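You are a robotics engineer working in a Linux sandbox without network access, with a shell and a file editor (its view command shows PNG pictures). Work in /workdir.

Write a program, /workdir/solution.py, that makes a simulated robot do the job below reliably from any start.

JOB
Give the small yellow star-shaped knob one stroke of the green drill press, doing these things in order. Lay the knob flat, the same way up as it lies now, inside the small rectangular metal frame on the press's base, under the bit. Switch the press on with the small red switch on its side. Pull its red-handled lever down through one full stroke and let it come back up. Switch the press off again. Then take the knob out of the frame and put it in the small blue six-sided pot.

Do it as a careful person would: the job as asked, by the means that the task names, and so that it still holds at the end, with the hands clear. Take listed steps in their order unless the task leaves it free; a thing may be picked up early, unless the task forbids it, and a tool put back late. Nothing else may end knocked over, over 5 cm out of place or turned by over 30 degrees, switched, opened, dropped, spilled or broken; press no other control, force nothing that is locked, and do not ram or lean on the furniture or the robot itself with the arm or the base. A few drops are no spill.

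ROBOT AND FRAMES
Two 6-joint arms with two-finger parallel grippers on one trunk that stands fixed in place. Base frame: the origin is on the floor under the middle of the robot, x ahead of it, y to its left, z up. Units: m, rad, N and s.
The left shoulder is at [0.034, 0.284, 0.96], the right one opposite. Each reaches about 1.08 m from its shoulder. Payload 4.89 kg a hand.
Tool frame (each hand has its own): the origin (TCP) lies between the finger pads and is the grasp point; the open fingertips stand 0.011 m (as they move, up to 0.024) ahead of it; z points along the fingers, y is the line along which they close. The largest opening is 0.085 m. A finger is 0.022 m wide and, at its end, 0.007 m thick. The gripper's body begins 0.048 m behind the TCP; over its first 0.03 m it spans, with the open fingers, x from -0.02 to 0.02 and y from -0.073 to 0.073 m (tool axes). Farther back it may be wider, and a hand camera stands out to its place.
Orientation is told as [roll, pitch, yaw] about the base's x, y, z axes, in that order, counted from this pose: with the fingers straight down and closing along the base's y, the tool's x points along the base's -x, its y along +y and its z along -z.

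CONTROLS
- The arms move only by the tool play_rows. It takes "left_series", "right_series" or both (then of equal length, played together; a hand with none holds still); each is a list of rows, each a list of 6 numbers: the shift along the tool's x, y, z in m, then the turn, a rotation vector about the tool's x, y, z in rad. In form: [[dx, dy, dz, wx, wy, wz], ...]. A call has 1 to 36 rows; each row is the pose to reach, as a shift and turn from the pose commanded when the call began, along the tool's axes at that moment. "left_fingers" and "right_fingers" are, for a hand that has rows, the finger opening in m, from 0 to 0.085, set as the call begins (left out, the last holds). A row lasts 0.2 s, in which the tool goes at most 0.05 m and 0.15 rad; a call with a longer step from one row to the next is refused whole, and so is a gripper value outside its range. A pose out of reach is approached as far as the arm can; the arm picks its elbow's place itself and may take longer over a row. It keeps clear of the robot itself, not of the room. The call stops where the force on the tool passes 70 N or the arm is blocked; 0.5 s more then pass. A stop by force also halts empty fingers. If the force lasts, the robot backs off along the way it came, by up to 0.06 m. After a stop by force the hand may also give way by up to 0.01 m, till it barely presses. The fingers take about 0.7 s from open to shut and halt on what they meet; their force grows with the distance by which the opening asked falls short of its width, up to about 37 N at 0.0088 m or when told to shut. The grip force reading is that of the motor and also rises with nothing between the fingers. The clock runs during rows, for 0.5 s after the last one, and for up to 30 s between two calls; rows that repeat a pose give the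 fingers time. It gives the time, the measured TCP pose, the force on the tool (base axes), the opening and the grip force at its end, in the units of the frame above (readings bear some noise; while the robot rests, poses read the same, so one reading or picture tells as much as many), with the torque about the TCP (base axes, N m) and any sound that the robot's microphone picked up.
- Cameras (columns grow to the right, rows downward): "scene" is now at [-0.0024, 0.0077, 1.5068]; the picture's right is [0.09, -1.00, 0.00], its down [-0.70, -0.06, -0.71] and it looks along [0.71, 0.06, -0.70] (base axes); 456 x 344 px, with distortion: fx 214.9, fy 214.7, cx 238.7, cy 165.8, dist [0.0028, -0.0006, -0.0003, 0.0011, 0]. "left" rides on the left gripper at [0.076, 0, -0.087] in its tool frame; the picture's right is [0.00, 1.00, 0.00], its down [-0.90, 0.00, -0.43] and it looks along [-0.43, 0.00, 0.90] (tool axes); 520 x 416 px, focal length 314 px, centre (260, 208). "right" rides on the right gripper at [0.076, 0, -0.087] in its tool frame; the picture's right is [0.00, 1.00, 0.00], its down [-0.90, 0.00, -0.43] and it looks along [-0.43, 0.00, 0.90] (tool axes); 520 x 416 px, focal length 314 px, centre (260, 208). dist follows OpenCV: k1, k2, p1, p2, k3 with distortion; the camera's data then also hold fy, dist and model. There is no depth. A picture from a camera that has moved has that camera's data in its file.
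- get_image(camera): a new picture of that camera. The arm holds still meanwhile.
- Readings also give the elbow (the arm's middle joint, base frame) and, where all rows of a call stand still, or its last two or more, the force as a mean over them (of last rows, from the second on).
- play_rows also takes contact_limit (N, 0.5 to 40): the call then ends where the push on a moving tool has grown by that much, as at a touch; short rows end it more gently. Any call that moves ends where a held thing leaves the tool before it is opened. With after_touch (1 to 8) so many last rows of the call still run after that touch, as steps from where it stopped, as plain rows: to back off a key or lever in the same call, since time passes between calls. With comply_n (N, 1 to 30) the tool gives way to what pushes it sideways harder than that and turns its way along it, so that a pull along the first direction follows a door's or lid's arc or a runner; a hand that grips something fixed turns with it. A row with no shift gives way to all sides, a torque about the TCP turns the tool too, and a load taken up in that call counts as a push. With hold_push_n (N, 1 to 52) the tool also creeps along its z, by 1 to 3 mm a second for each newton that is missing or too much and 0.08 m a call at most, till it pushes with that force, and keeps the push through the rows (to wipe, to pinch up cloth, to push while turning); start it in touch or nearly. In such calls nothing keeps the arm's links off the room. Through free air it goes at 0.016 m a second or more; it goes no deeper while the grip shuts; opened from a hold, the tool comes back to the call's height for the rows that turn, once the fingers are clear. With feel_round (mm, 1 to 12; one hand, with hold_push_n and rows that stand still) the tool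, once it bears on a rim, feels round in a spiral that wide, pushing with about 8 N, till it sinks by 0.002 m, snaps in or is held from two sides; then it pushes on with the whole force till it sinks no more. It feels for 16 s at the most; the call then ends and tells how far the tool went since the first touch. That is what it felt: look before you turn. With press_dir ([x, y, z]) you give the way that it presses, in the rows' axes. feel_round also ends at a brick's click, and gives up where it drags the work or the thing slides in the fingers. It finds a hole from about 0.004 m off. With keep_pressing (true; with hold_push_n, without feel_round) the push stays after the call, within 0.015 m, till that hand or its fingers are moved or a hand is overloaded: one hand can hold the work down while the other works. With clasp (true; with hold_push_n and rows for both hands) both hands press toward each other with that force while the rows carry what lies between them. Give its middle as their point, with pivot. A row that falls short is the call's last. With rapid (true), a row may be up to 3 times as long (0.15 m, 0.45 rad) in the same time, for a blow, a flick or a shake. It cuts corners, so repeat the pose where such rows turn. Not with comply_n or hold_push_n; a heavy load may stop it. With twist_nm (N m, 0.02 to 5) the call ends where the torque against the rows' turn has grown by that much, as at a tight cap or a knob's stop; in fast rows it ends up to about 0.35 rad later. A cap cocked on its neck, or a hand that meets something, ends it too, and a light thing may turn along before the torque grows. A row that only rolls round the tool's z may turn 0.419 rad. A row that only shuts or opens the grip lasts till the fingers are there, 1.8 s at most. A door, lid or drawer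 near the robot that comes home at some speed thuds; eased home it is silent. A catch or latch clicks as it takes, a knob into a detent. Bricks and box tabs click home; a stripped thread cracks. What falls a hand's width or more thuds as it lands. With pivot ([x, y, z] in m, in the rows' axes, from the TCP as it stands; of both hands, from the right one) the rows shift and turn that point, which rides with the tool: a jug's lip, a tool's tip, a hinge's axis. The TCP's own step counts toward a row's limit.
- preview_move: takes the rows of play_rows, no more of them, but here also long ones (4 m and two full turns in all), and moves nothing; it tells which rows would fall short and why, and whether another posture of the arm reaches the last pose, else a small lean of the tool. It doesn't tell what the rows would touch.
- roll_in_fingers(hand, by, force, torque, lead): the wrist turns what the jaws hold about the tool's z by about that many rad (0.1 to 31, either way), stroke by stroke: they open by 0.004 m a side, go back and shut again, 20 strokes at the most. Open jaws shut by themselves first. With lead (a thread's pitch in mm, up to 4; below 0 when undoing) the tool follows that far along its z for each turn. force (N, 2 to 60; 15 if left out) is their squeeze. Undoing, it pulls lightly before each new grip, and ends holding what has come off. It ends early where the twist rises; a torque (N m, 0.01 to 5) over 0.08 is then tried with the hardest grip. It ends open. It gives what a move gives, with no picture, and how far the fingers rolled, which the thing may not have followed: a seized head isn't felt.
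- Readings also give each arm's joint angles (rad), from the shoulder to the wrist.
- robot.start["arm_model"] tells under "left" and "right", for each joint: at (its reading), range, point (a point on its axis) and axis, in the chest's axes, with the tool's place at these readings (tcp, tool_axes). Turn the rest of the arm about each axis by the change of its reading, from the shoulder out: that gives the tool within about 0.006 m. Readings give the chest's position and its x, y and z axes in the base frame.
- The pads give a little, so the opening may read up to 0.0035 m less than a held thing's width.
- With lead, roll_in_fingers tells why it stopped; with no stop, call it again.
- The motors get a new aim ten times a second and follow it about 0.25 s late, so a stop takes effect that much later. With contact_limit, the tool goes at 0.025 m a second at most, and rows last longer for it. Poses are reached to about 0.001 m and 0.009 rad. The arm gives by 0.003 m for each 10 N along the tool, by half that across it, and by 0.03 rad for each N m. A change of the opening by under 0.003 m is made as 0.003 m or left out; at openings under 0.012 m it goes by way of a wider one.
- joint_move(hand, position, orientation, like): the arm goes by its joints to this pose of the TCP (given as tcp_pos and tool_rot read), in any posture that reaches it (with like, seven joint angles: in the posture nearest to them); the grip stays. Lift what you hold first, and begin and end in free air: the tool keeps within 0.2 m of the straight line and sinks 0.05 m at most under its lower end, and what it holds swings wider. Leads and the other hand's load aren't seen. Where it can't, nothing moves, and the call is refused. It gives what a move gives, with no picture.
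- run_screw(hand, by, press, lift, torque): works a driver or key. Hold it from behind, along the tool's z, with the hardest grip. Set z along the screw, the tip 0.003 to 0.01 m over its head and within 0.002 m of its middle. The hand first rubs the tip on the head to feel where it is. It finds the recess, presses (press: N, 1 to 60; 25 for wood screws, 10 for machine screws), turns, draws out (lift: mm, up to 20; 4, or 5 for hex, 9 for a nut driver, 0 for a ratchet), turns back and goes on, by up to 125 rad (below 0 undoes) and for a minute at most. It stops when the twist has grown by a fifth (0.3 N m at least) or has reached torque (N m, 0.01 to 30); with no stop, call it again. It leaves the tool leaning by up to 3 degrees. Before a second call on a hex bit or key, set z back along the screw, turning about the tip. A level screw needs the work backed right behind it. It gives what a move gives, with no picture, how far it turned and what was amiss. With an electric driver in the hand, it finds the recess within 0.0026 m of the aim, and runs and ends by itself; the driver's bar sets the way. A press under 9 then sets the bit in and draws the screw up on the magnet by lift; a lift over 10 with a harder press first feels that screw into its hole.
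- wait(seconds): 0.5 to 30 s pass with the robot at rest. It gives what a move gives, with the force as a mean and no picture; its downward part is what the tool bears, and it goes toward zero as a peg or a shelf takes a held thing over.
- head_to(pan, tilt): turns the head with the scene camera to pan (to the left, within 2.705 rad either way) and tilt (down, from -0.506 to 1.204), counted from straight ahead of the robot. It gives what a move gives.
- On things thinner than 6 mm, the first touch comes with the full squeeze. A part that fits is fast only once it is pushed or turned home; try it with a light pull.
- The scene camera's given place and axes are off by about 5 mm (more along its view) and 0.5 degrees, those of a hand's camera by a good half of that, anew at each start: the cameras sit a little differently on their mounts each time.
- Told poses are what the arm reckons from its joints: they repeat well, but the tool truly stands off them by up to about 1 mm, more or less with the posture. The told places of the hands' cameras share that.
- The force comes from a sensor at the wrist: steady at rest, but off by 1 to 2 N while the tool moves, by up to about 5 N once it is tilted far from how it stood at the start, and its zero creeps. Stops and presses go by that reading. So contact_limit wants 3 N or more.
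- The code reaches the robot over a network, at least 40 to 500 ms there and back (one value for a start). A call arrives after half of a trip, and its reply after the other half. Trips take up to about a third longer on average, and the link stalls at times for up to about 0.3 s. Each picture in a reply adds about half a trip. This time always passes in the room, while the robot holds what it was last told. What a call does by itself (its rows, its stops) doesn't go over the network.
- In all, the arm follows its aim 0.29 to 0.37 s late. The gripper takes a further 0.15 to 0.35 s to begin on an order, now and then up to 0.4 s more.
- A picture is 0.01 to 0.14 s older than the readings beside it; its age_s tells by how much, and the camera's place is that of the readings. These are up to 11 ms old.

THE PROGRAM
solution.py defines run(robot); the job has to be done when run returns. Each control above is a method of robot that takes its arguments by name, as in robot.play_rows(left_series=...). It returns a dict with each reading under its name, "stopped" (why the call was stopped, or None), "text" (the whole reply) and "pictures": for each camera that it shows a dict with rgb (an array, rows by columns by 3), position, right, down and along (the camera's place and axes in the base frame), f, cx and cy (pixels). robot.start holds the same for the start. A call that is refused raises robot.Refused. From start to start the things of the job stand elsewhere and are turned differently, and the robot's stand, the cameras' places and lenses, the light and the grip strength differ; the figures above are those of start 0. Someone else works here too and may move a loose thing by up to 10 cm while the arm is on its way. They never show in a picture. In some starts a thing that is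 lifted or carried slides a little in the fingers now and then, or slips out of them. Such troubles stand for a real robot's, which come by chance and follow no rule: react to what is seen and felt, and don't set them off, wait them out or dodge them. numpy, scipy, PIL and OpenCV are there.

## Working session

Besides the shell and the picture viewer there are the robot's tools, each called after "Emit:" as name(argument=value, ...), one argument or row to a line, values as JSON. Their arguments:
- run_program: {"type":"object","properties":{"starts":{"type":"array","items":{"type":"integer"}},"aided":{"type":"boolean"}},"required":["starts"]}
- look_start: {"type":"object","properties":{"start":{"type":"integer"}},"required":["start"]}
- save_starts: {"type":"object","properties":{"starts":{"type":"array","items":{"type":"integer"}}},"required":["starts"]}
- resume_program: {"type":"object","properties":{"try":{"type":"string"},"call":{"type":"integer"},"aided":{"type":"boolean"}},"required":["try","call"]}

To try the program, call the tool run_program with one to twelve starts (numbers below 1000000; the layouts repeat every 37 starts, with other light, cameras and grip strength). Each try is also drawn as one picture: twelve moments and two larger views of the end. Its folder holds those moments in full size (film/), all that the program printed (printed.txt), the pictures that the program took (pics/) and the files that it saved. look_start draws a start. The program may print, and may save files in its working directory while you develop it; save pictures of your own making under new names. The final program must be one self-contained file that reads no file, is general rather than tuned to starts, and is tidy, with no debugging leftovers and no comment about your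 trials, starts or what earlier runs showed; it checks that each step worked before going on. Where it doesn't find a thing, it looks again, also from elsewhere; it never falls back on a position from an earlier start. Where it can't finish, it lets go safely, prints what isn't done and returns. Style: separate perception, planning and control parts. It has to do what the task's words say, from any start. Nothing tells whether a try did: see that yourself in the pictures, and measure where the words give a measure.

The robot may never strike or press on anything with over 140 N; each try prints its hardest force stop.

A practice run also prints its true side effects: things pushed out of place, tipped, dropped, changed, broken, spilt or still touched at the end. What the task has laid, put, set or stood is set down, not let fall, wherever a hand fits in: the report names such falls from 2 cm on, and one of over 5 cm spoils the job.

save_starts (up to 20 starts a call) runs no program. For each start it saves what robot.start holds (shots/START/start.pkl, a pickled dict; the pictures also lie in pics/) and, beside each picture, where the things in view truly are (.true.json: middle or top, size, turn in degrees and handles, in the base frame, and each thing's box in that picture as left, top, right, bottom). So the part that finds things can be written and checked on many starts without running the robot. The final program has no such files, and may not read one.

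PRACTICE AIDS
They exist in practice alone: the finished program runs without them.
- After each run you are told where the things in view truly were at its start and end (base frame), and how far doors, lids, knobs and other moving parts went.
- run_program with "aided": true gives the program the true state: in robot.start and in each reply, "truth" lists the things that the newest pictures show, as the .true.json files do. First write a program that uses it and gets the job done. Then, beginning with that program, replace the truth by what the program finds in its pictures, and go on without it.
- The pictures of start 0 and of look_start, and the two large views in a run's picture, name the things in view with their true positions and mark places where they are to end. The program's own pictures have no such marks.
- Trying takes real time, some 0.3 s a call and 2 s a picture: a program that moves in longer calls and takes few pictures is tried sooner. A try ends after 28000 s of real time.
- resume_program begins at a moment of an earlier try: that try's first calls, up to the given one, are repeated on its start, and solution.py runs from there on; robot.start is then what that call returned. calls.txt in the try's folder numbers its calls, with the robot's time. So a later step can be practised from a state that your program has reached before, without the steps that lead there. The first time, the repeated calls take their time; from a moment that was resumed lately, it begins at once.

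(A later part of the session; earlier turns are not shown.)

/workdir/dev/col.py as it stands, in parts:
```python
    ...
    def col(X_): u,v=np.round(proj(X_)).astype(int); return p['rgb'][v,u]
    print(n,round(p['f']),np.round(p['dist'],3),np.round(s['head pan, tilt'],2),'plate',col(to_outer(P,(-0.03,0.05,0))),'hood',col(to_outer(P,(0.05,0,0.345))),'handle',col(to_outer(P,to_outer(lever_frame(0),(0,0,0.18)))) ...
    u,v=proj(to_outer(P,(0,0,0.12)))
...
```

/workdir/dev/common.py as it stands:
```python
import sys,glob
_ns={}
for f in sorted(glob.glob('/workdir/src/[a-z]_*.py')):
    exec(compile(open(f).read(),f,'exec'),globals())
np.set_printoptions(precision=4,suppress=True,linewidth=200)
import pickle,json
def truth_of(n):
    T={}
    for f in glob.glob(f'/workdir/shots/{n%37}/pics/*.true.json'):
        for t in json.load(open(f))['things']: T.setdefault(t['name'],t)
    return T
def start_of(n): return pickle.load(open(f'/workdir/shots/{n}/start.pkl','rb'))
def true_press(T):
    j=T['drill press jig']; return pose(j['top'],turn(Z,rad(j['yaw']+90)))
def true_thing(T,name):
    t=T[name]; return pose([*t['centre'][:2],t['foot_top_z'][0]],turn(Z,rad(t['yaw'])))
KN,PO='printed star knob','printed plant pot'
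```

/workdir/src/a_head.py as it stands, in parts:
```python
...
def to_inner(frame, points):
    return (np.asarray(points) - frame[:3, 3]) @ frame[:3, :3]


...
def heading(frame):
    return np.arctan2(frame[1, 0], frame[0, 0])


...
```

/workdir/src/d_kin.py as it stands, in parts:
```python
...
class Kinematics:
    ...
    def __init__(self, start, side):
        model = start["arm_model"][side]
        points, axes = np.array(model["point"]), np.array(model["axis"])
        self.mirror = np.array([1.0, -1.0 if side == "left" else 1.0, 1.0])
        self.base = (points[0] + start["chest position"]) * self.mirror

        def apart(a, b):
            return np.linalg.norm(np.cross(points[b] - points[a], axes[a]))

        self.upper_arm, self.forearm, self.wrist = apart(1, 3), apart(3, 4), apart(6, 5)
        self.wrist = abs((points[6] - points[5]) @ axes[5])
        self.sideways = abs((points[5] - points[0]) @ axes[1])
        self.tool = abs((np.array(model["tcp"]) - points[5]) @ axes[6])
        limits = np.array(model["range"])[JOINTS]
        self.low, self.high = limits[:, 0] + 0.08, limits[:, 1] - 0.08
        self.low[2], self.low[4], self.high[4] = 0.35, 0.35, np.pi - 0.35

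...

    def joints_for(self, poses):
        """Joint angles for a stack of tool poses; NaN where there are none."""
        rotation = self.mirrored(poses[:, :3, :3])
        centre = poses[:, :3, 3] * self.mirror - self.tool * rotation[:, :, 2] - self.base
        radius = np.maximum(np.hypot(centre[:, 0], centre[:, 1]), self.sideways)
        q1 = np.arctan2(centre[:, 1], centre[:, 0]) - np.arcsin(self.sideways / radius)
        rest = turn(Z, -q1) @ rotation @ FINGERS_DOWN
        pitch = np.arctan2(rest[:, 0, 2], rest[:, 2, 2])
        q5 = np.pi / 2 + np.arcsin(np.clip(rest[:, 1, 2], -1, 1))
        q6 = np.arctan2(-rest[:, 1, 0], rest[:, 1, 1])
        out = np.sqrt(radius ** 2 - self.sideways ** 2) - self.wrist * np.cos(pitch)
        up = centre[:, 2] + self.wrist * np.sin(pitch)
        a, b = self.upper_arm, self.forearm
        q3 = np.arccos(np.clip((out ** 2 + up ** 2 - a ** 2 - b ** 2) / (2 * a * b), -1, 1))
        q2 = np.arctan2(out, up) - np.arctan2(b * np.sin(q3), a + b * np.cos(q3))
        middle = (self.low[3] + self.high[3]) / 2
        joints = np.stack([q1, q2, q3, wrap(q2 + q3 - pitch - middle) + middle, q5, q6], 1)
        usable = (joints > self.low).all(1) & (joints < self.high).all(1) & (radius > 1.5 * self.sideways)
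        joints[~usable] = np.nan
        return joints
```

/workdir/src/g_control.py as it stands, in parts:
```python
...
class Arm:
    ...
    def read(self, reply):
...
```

View /workdir/runs/008_start35/film.png

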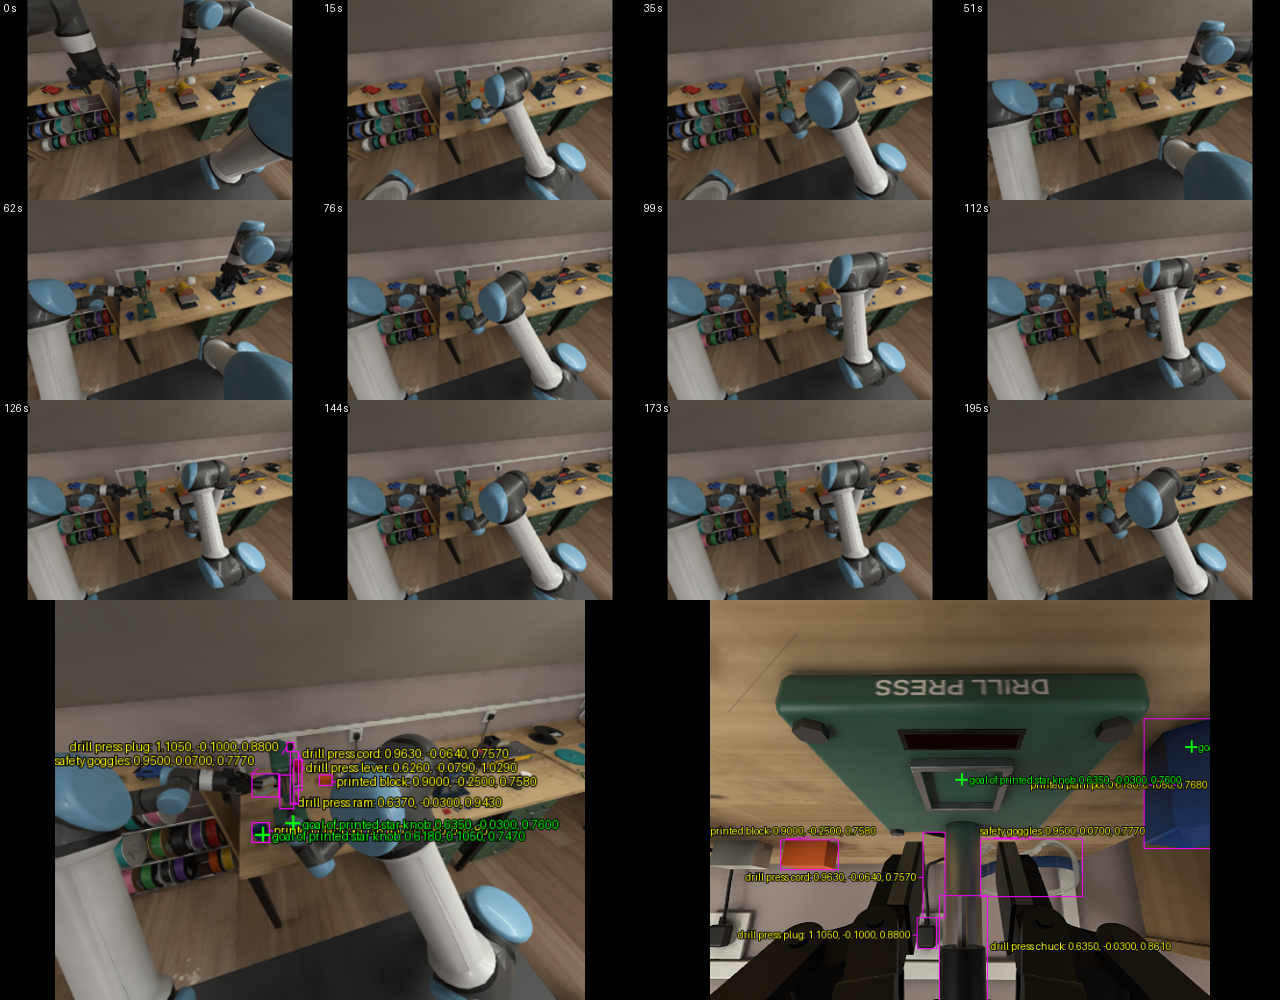

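```bash
cd /workdir && cat runs/006_start35/solution.py; cat runs/006_start35/printed.txt | cut -c1-260; python - <<'E'
import sys; sys.path.insert(0,'dev')
from common import *
T=truth_of(35)
for k,v in T.items(): print(v)
E
```

```text
import sys; sys.path.insert(0,'/workdir/dev')
from exp2 import *
def hub_grasp(az,tilt):
    R=leaning(az,tilt); return pose(Z*(STAR_HEIGHT+0.002)-R@[0.011,0,fingertip(0.016)],R)
def lever_pose(u,swing,lean):
    R=turn(Z,swing)@turn(X,-lean)@np.array([[0,1,0],[0,0,1],[1,0,0]])
    return lever_frame(u*LEVER_STROKE)@pose([0,0,0.195],R)@pose([0,0,0.008+0.008*u-fingertip(0.034)])
def run(robot):
    g=Rig(robot,35);P=g.P;R=g.arms['right'];L=g.arms['left']
    def tr(a,tag):
        T={t['name']:t for t in a.reply.get('truth',[])}
        print(tag,'stop',a.stopped,'off',offset(a.aim,a.pose)*1000,'F',a.force@P[:3,:3],'gap %.4f'%a.gap,'grip',a.reply[a.side+'_grip_force'],[l for l in a.reply['text'].split('\n') if not l.startswith(('left_','right_','chest','head','time','truth'))])
    def pic(h,tag):
        r=g.pic(h,tag)
        for t in r['truth']:
            if t['name']==KN: print('      knob',to_inner(P,t['centre']),t['yaw'],t['tilt'],t['foot_top_z'])
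            if t['name']==PO: print('      pot',to_inner(P,t['centre']),t['yaw'],t['tilt'])
            if 'now' in t: print('      ',t['name'],t['now'])
    g.move('left',pose([0.3,0.45,1.15],FINGERS_DOWN))
    K=true_thing(g.T,KN); k=K[:3,3]
    al=wrap(heading(K)-rad(18),rad(36)); print('alpha',al)
    G=shifted(hub_grasp(al,rad(45)),k)
    g.move('right',shifted(G@pose([0,0,-0.03]),0.02*Z),fingers=0.04); pic('right','pre')
    R.go(shifted(G,0.008*Z),G,pace=SLOW,contact_limit=6); tr(R,'at'); pic('right','at')
    R.stay(6,0.0); tr(R,'closed'); pic('right','closed')
    R.go(shifted(G,0.045*Z)); tr(R,'lift'); pic('right','lift')
    F=P@hub_grasp(0,rad(45))
    R.go(shifted(F,[-0.05,-0.1,0.025]),shifted(F,[-0.05,0,0.025])); tr(R,'hover'); pic('right','hover')
    R.go(shifted(F,[-0.02,0,0.01]),shifted(F,[0,0,0.009]),pace=SLOW,rest=2); tr(R,'over'); pic('right','over')
    R.go(shifted(F,[0,0,-0.004]),pace=(0.001,0.02),contact_limit=4); tr(R,'down'); print(to_inner(F,R.pose[:3,3]),R.pose[:3,3]-F[:3,3]); pic('right','down')
    R.stay(4,0.03); tr(R,'open')
    R.go(shifted(F,[-0.005,0,0.008]),shifted(F,[-0.05,0,0.03])); pic('right','back')
    g.W.loose.pop('knob')
    g.move('right',P@viewing(np.zeros(3),0.2,0,rad(45))); pic('right','placed')
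    g.move('right',pose([0.35,-0.45,1.15],FINGERS_DOWN))
    Rs=leaning(rad(-90),rad(70)); S=P@shifted(pose(SWITCH_OFF+[0,-0.004,0],Rs)@pose([0,0,-fingertip(0.016)]),Y*0.011*abs(Rs[1,0]))
    g.move('left',S@pose([0,0,-0.05]),fingers=0.017); pic('left','sw0')
    L.go(S,pace=SLOW,contact_limit=8); tr(L,'sw'); pic('left','sw1')
    for d in (4,7,10,13,16,18,20,22):
        L.go(shifted(S,-d/1000*X),pace=SLOW,rest=2); tr(L,'sw%d'%d)
        if abs(L.force[0])>45: break
    pic('left','sw2')
    L.go(shifted(S,-0.014*X),shifted(S,-0.014*X)@pose([0,0,-0.05])); tr(L,'swb'); pic('left','sw3')
    g.move('left',pose([0.3,0.45,1.15],FINGERS_DOWN))
    lp=lambda u:P@lever_pose(u,rad(-15+40*u),rad(60-40*u))
    print('lever check',g.pl['right'].check([lp(u) for u in np.linspace(0,1.05,12)],0.034,('handle','rod'))[0])
    g.move('right',lp(0)@pose([0,0,-0.06]),fingers=0.034); pic('right','lv0')
    R.go(lp(0),pace=SLOW,contact_limit=8); tr(R,'lv'); pic('right','lv1')
    u0=0
    for u in (0.1,0.3,0.5,0.7,0.9,0.96,1.0,1.015,1.03,1.045,1.06):
        R.follow([lp(v) for v in np.linspace(u0,u,6)[1:]],pace=(0.012,0.08),rest=2); tr(R,'lv%.3f'%u); u0=u
        if u in(0.7,1.0): pic('scene','lv')
        if R.stopped or np.linalg.norm(R.force)>45: break
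    pic('scene','lv'); pic('right','lv2')
    R.follow([lp(v) for v in np.linspace(u0,0,30)[1:]],pace=STEADY,rest=2); tr(R,'up')
    R.go(lp(0)@pose([0,0,-0.06])); pic('right','lv3')
    g.move('right',P@viewing(np.zeros(3),0.2,0,rad(45))); pic('right','drilled')
left c=0.023 31 [ 0.0003 -0.0007  0.0008  0.      0.      0.    ] None
alpha -0.296705972839036
right c=0.025 82 [ 0.      0.0001  0.0002 -0.0018  0.0024  0.0002] None
   cam [ 0.0012 -0.0004 -0.0004 -0.002  -0.0001  0.0013]
      knob [ 0.07  -0.133 -0.008] 1.0 0 [0.74, 0.764]
       drill press power switch 0.0
       drill press lever -0.0
      pot [-0.017  0.135  0.008] -22.0 0
       drill press chuck 0.0
       drill press ram -0.0
       disc sander disc 0.0
at stop None off [-0.2608 -0.4611 -0.0732 -1.7923  2.398   0.2106] F [-0.6  0.8  2.1] gap 0.0399 grip 0.0 ["right joints allow a turn about the tool's z of: [2.443, -3.491]"]
   cam [ 0.0015 -0.0004 -0.0002 -0.0022  0.0001  0.0019]
      knob [ 0.07  -0.133 -0.008] 1.0 0 [0.74, 0.764]
       drill press power switch 0.0
       drill press lever -0.0
      pot [-0.017  0.135  0.008] -22.0 0
       drill press chuck 0.0
       drill press ram -0.0
       disc sander disc 0.0
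closed stop None off [-0.2608 -0.4611 -0.0732 -1.7923  2.398   0.2106] F [-0.8  0.8  2. ] gap 0.0161 grip 44.8 ["right joints allow a turn about the tool's z of: [2.443, -3.491]"]
   cam [ 0.0015 -0.0004 -0.0002 -0.0022  0.0001  0.002 ]
      knob [ 0.07  -0.133 -0.008] 1.0 0 [0.74, 0.764]
       drill press power switch 0.0
       drill press lever -0.0
      pot [-0.017  0.135  0.008] -22.0 0
       drill press chuck 0.0
       drill press ram -0.0
       disc sander disc 0.0
lift stop None off [ 0.0634 -0.2698  0.1683 -1.7923  2.398   0.2106] F [-0.6  0.3  1.9] gap 0.0161 grip 44.7 ["right joints allow a turn about the tool's z of: [2.443, -3.491]"]
   cam [ 0.0012 -0.0003 -0.0002 -0.0018  0.0001  0.0017]
      knob [ 0.07  -0.133  0.037] 1.0 0 [0.785, 0.809]
       drill press power switch 0.0
       drill press lever -0.0
      pot [-0.017  0.135  0.008] -22.0 0
       drill press chuck 0.0
       drill press ram -0.0
       disc sander disc 0.0
hover stop None off [ 0.1813 -0.1    -0.091  -2.     -3.6018 -0.0036] F [-1.6  0.5  2.2] gap 0.0161 grip 44.7 ["right joints allow a turn about the tool's z of: [2.618, -3.491]"]
   cam [ 0.0011 -0.0001  0.0003 -0.0019  0.      0.0016]
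      knob [-0.05   0.     0.037] 18.0 0 [0.785, 0.809]
       drill press power switch 0.0
       drill press lever -0.0
      pot [-0.017  0.135  0.008] -22.0 0
       drill press chuck 0.0
       drill press ram -0.0
       disc sander disc 0.0
over stop None off [-0.6673 -0.2     0.1919 -2.     -3.6018 -0.0036] F [-1.6  0.5  1.8] gap 0.0161 grip 45.1 ["right joints allow a turn about the tool's z of: [2.618, -3.316]"]
   cam [ 0.0011 -0.0005 -0.0001 -0.0016  0.      0.0016]
      knob [0.    0.    0.021] 18.0 0 [0.769, 0.793]
       drill press power switch 0.0
       drill press lever -0.0
      pot [-0.017  0.135  0.008] -22.0 0
       drill press chuck 0.0
       drill press ram -0.0
       disc sander disc 0.0
down stop stopped in row 14 (right hand): the force on the tool changed by as much as was asked; the commanded pose now lies on the row's line, as far along as the tool got off [0. 0. 0. 0. 0. 0.] F [-0.1  0.2  3.2] gap 0.0161 grip 45.3 ["right joints allow a 
[-0.0005 -0.0002 -0.0001] [ 0.0003 -0.0002  0.0004]
   cam [ 0.0012 -0.0003  0.0001 -0.0015 -0.0002  0.0016]
      knob [0.    0.    0.012] 18.0 0 [0.76, 0.784]
       drill press power switch 0.0
       drill press lever -0.0
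      pot [-0.017  0.135  0.008] -22.0 0
       drill press chuck 0.0
       drill press ram -0.0
       disc sander disc 0.0
open stop None off [0. 0. 0. 0. 0. 0.] F [-0.6  0.3  2.4] gap 0.0304 grip 0.1 ["right joints allow a turn about the tool's z of: [2.618, -3.316]"]
   cam [ 0.0014 -0.0002  0.0004 -0.0021 -0.0003  0.0022]
      knob [0.    0.    0.012] 18.0 0 [0.76, 0.784]
       drill press power switch 0.0
       drill press lever -0.0
      pot [-0.017  0.135  0.008] -22.0 0
       drill press chuck 0.0
       drill press ram -0.0
       disc sander disc 0.0
skip 0.0007042072486986017
   cam [ 0.0014 -0.0002  0.0004 -0.0022 -0.0003  0.0022]
      knob [0.    0.    0.012] 18.0 0 [0.76, 0.784]
       drill press power switch 0.0
       drill press lever -0.0
      pot [-0.017  0.135  0.008] -22.0 0
       drill press chuck 0.0
       drill press ram -0.0
       disc sander disc 0.0
right c=0.050 49 [-0.0003  0.0008 -0.0015  0.      0.004   0.    ] None
left c=0.048 51 [ 0.0003  0.0001  0.001  -0.0011 -0.0023 -0.0037] None
   cam [-0.0001 -0.0005  0.      0.0024 -0.001   0.0009]
      knob [0.    0.    0.012] 18.0 0 [0.76, 0.784]
       drill press power switch 0.0
       drill press lever -0.0
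      pot [-0.017  0.135  0.008] -22.0 0
       drill press ram -0.0
       drill press chuck 0.0
sw stop None off [ 0.2848 -0.5     0.5651 -1.1494 -2.286  -3.6708] F [-2.7 -3.4  2.6] gap 0.0171 grip 0.0 ["left joints allow a turn about the tool's z of: [1.571, -4.538]"]
   cam [-0.0002 -0.0002  0.0002  0.0027 -0.0013  0.0011]
      knob [0.    0.    0.012] 18.0 0 [0.76, 0.784]
       drill press power switch 0.0
       drill press lever -0.0
      pot [-0.017  0.135  0.008] -22.0 0
       drill press ram -0.0
       drill press chuck 0.0
sw4 stop None off [ 0.0969  0.3     0.4967 -1.1494 -2.286  -3.6708] F [-3.5 -3.3  2.4] gap 0.0171 grip 0.0 ["left joints allow a turn about the tool's z of: [1.571, -4.538]"]
sw7 stop None off [ 0.2848  1.2     0.5651 -6.2663 -0.2725 -3.0071] F [ 1.6 -3.7  1.3] gap 0.0178 grip 2.2 ["left joints allow a turn about the tool's z of: [1.571, -4.538]"]
sw10 stop None off [ 0.4472  2.3     0.4113 -6.5065  0.7321 -1.6414] F [ 4.9 -5.7  1.5] gap 0.0185 grip 3.7 ["left joints allow a turn about the tool's z of: [1.571, -4.538]"]
sw13 stop None off [ 0.3788  2.3     0.5993 -6.3891 -2.2695 -2.3172] F [ 5.1 -6.1  2.9] gap 0.0185 grip 4.1 ["left joints allow a turn about the tool's z of: [1.571, -4.538]"]
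sw16 stop None off [ 0.413   2.      0.5053 -6.3891 -2.2695 -2.3172] F [ 4.8 -6.5  2.5] gap 0.0185 grip 4.2 ["left joints allow a turn about the tool's z of: [1.571, -4.538]"]
sw18 stop None off [ 0.5325  2.2     0.7617 -6.3891 -2.2695 -2.3172] F [ 4.7 -6.4  2.3] gap 0.0185 grip 4.4 ["left joints allow a turn about the tool's z of: [1.571, -4.538]"]
sw20 stop None off [ 0.1566  2.2     0.6249 -6.5089 -2.2679 -1.6376] F [ 5.2 -6.3  1.9] gap 0.0185 grip 4.1 ["left joints allow a turn about the tool's z of: [1.571, -4.538]"]
sw22 stop None off [ 0.5411  2.      0.4455 -7.5073 -0.2671 -1.6402] F [ 5.9 -6.2  1.3] gap 0.0185 grip 4.4 ["left joints allow a turn about the tool's z of: [1.571, -4.538]"]
   cam [-0.0002 -0.0002  0.0004  0.0009 -0.0013  0.0012]
      knob [0.    0.    0.012] 18.0 0 [0.76, 0.784]
       drill press power switch 0.014
       drill press lever -0.0
      pot [-0.017  0.135  0.008] -22.0 0
       drill press ram -0.0
       drill press chuck 14622.8
swb stop None off [ 0.3508  0.3     0.6792 -0.0875 -1.2916 -4.0205] F [-3.4 -4.5  2.4] gap 0.0175 grip 0.1 ["left joints allow a turn about the tool's z of: [1.396, -4.712]"]
   cam [-0.0001 -0.0006  0.0002  0.0016 -0.0001  0.0019]
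      knob [0.    0.    0.012] 18.0 0 [0.76, 0.784]
       drill press power switch 0.014
       drill press lever -0.0
      pot [-0.017  0.135  0.008] -22.0 0
       drill press ram -0.0
       drill press chuck 21486.8
no way
lever check 0.012311200219355223
right c=0.035 33 [0.0008 0.0002 0.0005 0.0044 0.0008 0.0015] None
   cam [ 0.0001 -0.0014  0.      0.0006  0.0014  0.0015]
      knob [0.    0.    0.012] 18.0 0 [0.76, 0.784]
       drill press power switch 0.014
       drill press lever -0.0
      pot [-0.017  0.135  0.008] -22.0 0
       drill press ram -0.0
       drill press chuck 40254.8
lv stop None off [0.5186 0.8143 0.3825 4.41   0.7975 1.4927] F [-2.8  0.1  2.2] gap 0.0343 grip 0.1 ["right joints allow a turn about the tool's z of: [0.873, -5.061]"]
   cam [-0.0006 -0.002   0.0001  0.0004  0.0012  0.001 ]
      knob [0.    0.    0.012] 18.0 0 [0.76, 0.784]
       drill press power switch 0.014
       drill press lever -0.0
      pot [-0.017  0.135  0.008] -22.0 0
       drill press ram -0.0
       drill press chuck 50286.8
lv0.100 stop None off [ 0.4235  0.9001  0.3778  2.8728 -3.9926  3.9157] F [-1.8  1.2  3.8] gap 0.0343 grip 0.3 ["right joints allow a turn about the tool's z of: [1.047, -4.887]"]
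lv0.300 stop None off [ 0.549   0.6226  0.4051  4.0287 -1.5005  6.7733] F [-2.  -0.3  4.9] gap 0.0347 grip 1.0 ["right joints allow a turn about the tool's z of: [1.222, -4.712]"]
lv0.500 stop None off [ 0.1616  1.3227  0.5684  5.7963 -0.4758  0.0515] F [-2.7  0.3  5.4] gap 0.0347 grip 0.7 ["right joints allow a turn about the tool's z of: [1.571, -4.538]"]
lv0.700 stop None off [0.0342 0.811  0.2987 4.4565 0.963  3.7569] F [-4.9  1.7  6.1] gap 0.0347 grip 1.1 ["right joints allow a turn about the tool's z of: [1.92, -4.189]"]
      knob [0.    0.    0.012] 18.0 0 [0.76, 0.784]
       drill press power switch 0.014
       drill press lever 53.0
      pot [-0.017  0.135  0.008] -22.0 0
       drill press ram 0.037
       drill press chuck 75222.8
       disc sander disc 0.0
lv0.900 stop stopped in row 7 (right hand): the force on the tool passed its limit at 97 N (the readings are from after the stop); the commanded pose is now the measured one off [0. 0. 0. 0. 0. 0.] F [-3.5  1.5  7.8] gap 0.0399 grip 2.1 ["right joints allow a 
      knob [0.    0.    0.012] 18.0 0 [0.76, 0.784]
       drill press power switch 0.014
       drill press lever 59.1
      pot [-0.017  0.135  0.008] -22.0 0
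       drill press ram 0.0412
       drill press chuck 78347.9
       disc sander disc 0.0
   cam [-0.0001 -0.0013  0.0014 -0.0041  0.0077 -0.0076]
      knob [0.    0.    0.012] 18.0 0 [0.76, 0.784]
       drill press power switch 0.014
       drill press lever 59.0
      pot [-0.017  0.135  0.008] -22.0 0
       drill press ram 0.0412
       drill press chuck 78348.5
       disc sander disc 0.0
up stop None off [  1.7271  -1.0529  -0.8477 -10.2568  -4.2506 -10.3693] F [-1.7  0.4  2.2] gap 0.0423 grip 0.1 ["right joints allow a turn about the tool's z of: [0.873, -5.061]", 'stops so far: 1, the hardest at 97 N']
   cam [-0.0003 -0.0019  0.0001  0.0005  0.0022  0.0025]
      knob [0.    0.    0.012] 19.0 0 [0.76, 0.784]
       drill press power switch 0.014
       drill press lever -0.0
      pot [-0.017  0.135  0.008] -22.0 0
       drill press ram -0.0
       drill press chuck 94791.9
skip 0.0007042072486986017
   cam [-0.0004 -0.0019  0.0002  0.0005  0.0021  0.0025]
      knob [0.    0.    0.012] 19.0 0 [0.76, 0.784]
       drill press power switch 0.014
       drill press lever -0.0
      pot [-0.017  0.135  0.008] -22.0 0
       drill press ram -0.0
       drill press chuck 95823.9
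{'name': 'printed star knob', 'centre': [0.705, -0.163, 0.752], 'size': [0.04, 0.038, 0.024], 'yaw': 1.0, 'tilt': 0, 'foot_top_z': [0.74, 0.764], 'box': [223, 177, 229, 183]}
{'name': 'drill press jig', 'top': [0.635, -0.03, 0.76], 'size': [0.042, 0.062], 'yaw': -90.0}
{'name': 'drill press power switch', 'centre': [0.717, 0.009, 0.935], 'handles': [[0.717, 0.011, 0.935]], 'moves': 'slides', 'axis': [-1.0, 0.0, 0.0], 'now': 0.0, 'shut_open': [0.0, 0.014]}
{'name': 'drill press lever', 'centre': [0.626, -0.079, 1.029], 'handles': [[0.59, -0.08, 1.092]], 'moves': 'turns', 'axis': [0.0, -1.0, 0.0], 'pivot': [0.68, -0.08, 0.935], 'now': -0.0, 'shut_open': [0.0, 78.0], 'box': [205, 137, 212, 163]}
{'name': 'printed plant pot', 'centre': [0.618, 0.105, 0.768], 'size': [0.072, 0.062, 0.056], 'yaw': -22.0, 'tilt': 0, 'foot_top_z': [0.74, 0.796], 'box': [169, 191, 184, 208]}
{'name': 'drill press ram', 'centre': [0.637, -0.03, 0.943], 'moves': 'slides', 'axis': [0.0, 0.0, -1.0], 'now': -0.0, 'shut_open': [0.0, 0.055], 'box': [193, 150, 205, 179]}
{'name': 'disc sander disc', 'centre': [0.684, -0.43, 0.84], 'moves': 'turns', 'axis': [-1.0, 0.0, 0.0], 'pivot': [0.684, -0.43, 0.84], 'now': 0.0, 'shut_open': [0.0, 360.0], 'box': [262, 151, 285, 167]}
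```

```bash
cd /workdir && python - <<'E'
import re
def sub(f,a,b,n=1):
    s=open(f).read(); assert s.count(a)>=1,(f,a); open(f,'w').write(s.replace(a,b)) 
sub('src/d_kin.py',"self.upper_arm, self.forearm, self.wrist = apart(1, 3), apart(3, 4), apart(6, 5)","self.upper_arm, self.forearm = apart(1, 3), apart(3, 4)")
sub('src/d_kin.py',"def joints_for(self, poses):","def joints_for(self, poses, slack=0.0):")
sub('src/d_kin.py',"""        usable = (joints > self.low).all(1) & (joints < self.high).all(1) & (radius > 1.5 * self.sideways)
        joints[~usable] = np.nan
        return joints
""","""        joints[(self.spare(joints) < -slack) | (radius < 1.5 * self.sideways)] = np.nan
        return joints

    def spare(self, joints):
        \"\"\"How far each row of joint angles stays inside the limits.\"\"\"
        return np.minimum(joints - self.low, self.high - joints).min(-1)
""")
import sys; sys.path.insert(0,'dev')
from common import *
s=start_of(0)
print(np.array(s['arm_model']['right']['range']))
for n in range(37):
    s=start_of(n);T=truth_of(n);P=true_press(T)
    print(n,P[:2,3],round(np.degrees(heading(P))),'knob',to_inner(P,T[KN]['centre'])[:2],'pot',to_inner(P,T[PO]['centre'])[:2],np.round(s['left_tcp_pos'],2),np.round(s['right_tcp_pos'],2),[ (k[:10],np.round(to_inner(P,t['centre'])[:2],2).tolist()) for k,t in T.items() if 'centre' in t and not k.startswith('drill') and k not in(KN,PO)])
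E
```

```text
[[-2.9671  2.9671]
 [-1.6581  1.9548]
 [ 0.      0.    ]
 [ 0.0349  2.8623]
 [-1.1519  4.7648]
 [-2.9671  2.9671]
 [-3.0543  3.0543]]
0 [0.612 0.074] 45 knob [ 0.0064 -0.1916] pot [0.1209 0.1662] [0.42 0.21 1.21] [ 0.37 -0.11  1.3 ] []
1 [ 0.685 -0.08 ] 0 knob [ 0.05  -0.138] pot [-0.079  0.11 ] [0.52 0.22 1.2 ] [ 0.41 -0.24  1.27] []
2 [0.612 0.074] 45 knob [-0.0127 -0.1768] pot [0.0537 0.1782] [0.41 0.24 1.18] [ 0.45 -0.16  1.24] []
3 [0.682 0.074] 45 knob [-0.0438 -0.1089] pot [-0.1237  0.087 ] [0.42 0.23 1.24] [ 0.45 -0.16  1.22] []
4 [ 0.485 -0.08 ] 0 knob [ 0.132 -0.178] pot [0.09  0.113] [0.37 0.1  1.25] [ 0.53 -0.35  1.2 ] [('disc sande', [0.05, -0.4])]
5 [0.612 0.003] 45 knob [ 0.0983 -0.2072] pot [-0.0636  0.1725] [0.44 0.17 1.18] [ 0.37 -0.12  1.25] []
6 [0.718 0.039] 45 knob [-0.1492 -0.2807] pot [-0.1237 -0.0318] [0.36 0.14 1.3 ] [ 0.44 -0.17  1.21] []
7 [0.647 0.109] 45 knob [-0.1237 -0.1662] pot [0.1153 0.1789] [0.4  0.26 1.26] [ 0.38 -0.05  1.25] []
8 [ 0.535 -0.03 ] 0 knob [ 0.055 -0.148] pot [-0.106  0.015] [0.37 0.1  1.26] [ 0.43 -0.21  1.25] []
9 [0.682 0.074] 45 knob [-0.1004  0.0368] pot [-0.1294  0.1888] [0.4  0.25 1.21] [ 0.37 -0.12  1.3 ] []
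10 [0.718 0.039] 45 knob [-0.1386 -0.1824] pot [-0.1153  0.0686] [0.34 0.19 1.28] [ 0.36 -0.14  1.28] []
11 [ 0.824 -0.067] 45 knob [-0.1237 -0.0148] pot [0.1534 0.1874] [0.37 0.11 1.28] [ 0.34 -0.19  1.3 ] []
12 [0.753 0.074] 45 knob [-0.1103 -0.157 ] pot [0.0658 0.111 ] [0.54 0.3  1.21] [ 0.37 -0.12  1.3 ] []
13 [0.612 0.074] 45 knob [ 0.029  -0.2157] pot [0.0898 0.1039] [0.41 0.24 1.18] [ 0.45 -0.14  1.23] []
14 [0.682 0.074] 45 knob [-0.0962 -0.2461] pot [-0.1223 -0.0148] [0.33 0.2  1.28] [ 0.36 -0.15  1.28] []
15 [0.682 0.003] 45 knob [-0.0841 -0.1082] pot [-0.1301  0.1344] [0.36 0.14 1.23] [ 0.36 -0.14  1.28] []
16 [0.385 0.02 ] 0 knob [ 0.142 -0.161] pot [-0.047  0.104] [0.34 0.2  1.24] [ 0.45 -0.15  1.18] [('disc sande', [0.05, -0.4])]
17 [ 0.685 -0.08 ] 0 knob [ 0.137 -0.114] pot [-0.056  0.176] [0.45 0.15 1.22] [ 0.49 -0.27  1.23] []
18 [0.785 0.02 ] 0 knob [ 0.109 -0.107] pot [0.071 0.116] [0.34 0.18 1.31] [ 0.43 -0.2   1.27] []
19 [0.718 0.109] 45 knob [ 0.0233 -0.2779] pot [-0.1195 -0.0078] [0.41 0.24 1.28] [ 0.38 -0.08  1.28] []
20 [0.541 0.074] 45 knob [ 0.1195 -0.1478] pot [-0.1124  0.1563] [0.39 0.27 1.18] [ 0.47 -0.07  1.18] []
21 [0.785 0.02 ] 0 knob [ 0.136 -0.218] pot [-0.02   0.188] [0.43 0.21 1.28] [ 0.37 -0.11  1.24] []
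22 [0.612 0.074] 45 knob [ 0.0156 -0.1245] pot [-0.0325  0.1683] [0.43 0.21 1.18] [ 0.45 -0.15  1.25] []
23 [0.682 0.074] 45 knob [-0.1527 -0.2107] pot [-0.0078  0.2044] [0.42 0.22 1.26] [ 0.37 -0.12  1.26] []
24 [0.612 0.003] 45 knob [ 0.0962 -0.239 ] pot [0.1344 0.1683] [0.36 0.13 1.22] [ 0.37 -0.13  1.31] []
25 [0.647 0.109] 45 knob [ 0.0834 -0.2432] pot [-0.1195  0.0304] [0.32 0.23 1.27] [ 0.38 -0.08  1.22] []
26 [0.682 0.074] 45 knob [-0.0948 -0.0255] pot [-0.1266  0.0926] [0.35 0.16 1.29] [ 0.37 -0.11  1.29] []
27 [ 0.535 -0.43 ] 0 knob [ 0.127 -0.218] pot [-0.136 -0.05 ] [ 0.39 -0.05  1.26] [ 0.31 -0.47  1.29] []
28 [ 0.835 -0.13 ] 0 knob [-0.094  0.092] pot [-0.069  0.199] [0.37 0.12 1.26] [ 0.52 -0.21  1.21] []
29 [0.541 0.074] 45 knob [ 0.1273 -0.2602] pot [0.017  0.1301] [0.42 0.22 1.18] [ 0.38 -0.1   1.26] []
30 [0.682 0.074] 45 knob [-0.0049 -0.1308] pot [-0.0113  0.1909] [0.39 0.27 1.26] [ 0.45 -0.14  1.2 ] []
31 [0.753 0.074] 45 knob [ 0.0382 -0.2729] pot [0.0693 0.1881] [0.42 0.21 1.25] [ 0.45 -0.16  1.25] []
32 [0.682 0.074] 45 knob [-0.1556 -0.2927] pot [-0.0134  0.111 ] [0.36 0.15 1.3 ] [ 0.36 -0.14  1.26] []
33 [0.682 0.074] 45 knob [-0.0127 -0.2093] pot [0.0714 0.186 ] [0.43 0.21 1.25] [ 0.38 -0.07  1.26] []
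34 [ 0.535 -0.43 ] 0 knob [ 0.117 -0.245] pot [-0.011  0.156] [ 0.39 -0.03  1.22] [ 0.44 -0.47  1.24] []
35 [ 0.635 -0.03 ] 0 knob [ 0.07  -0.133] pot [-0.017  0.135] [0.37 0.12 1.26] [ 0.52 -0.29  1.22] [('disc sande', [0.05, -0.4])]
36 [0.682 0.074] 45 knob [ 0.0064 -0.2086] pot [-0.1301  0.1739] [0.32 0.21 1.28] [ 0.46 -0.1   1.2 ] []
```

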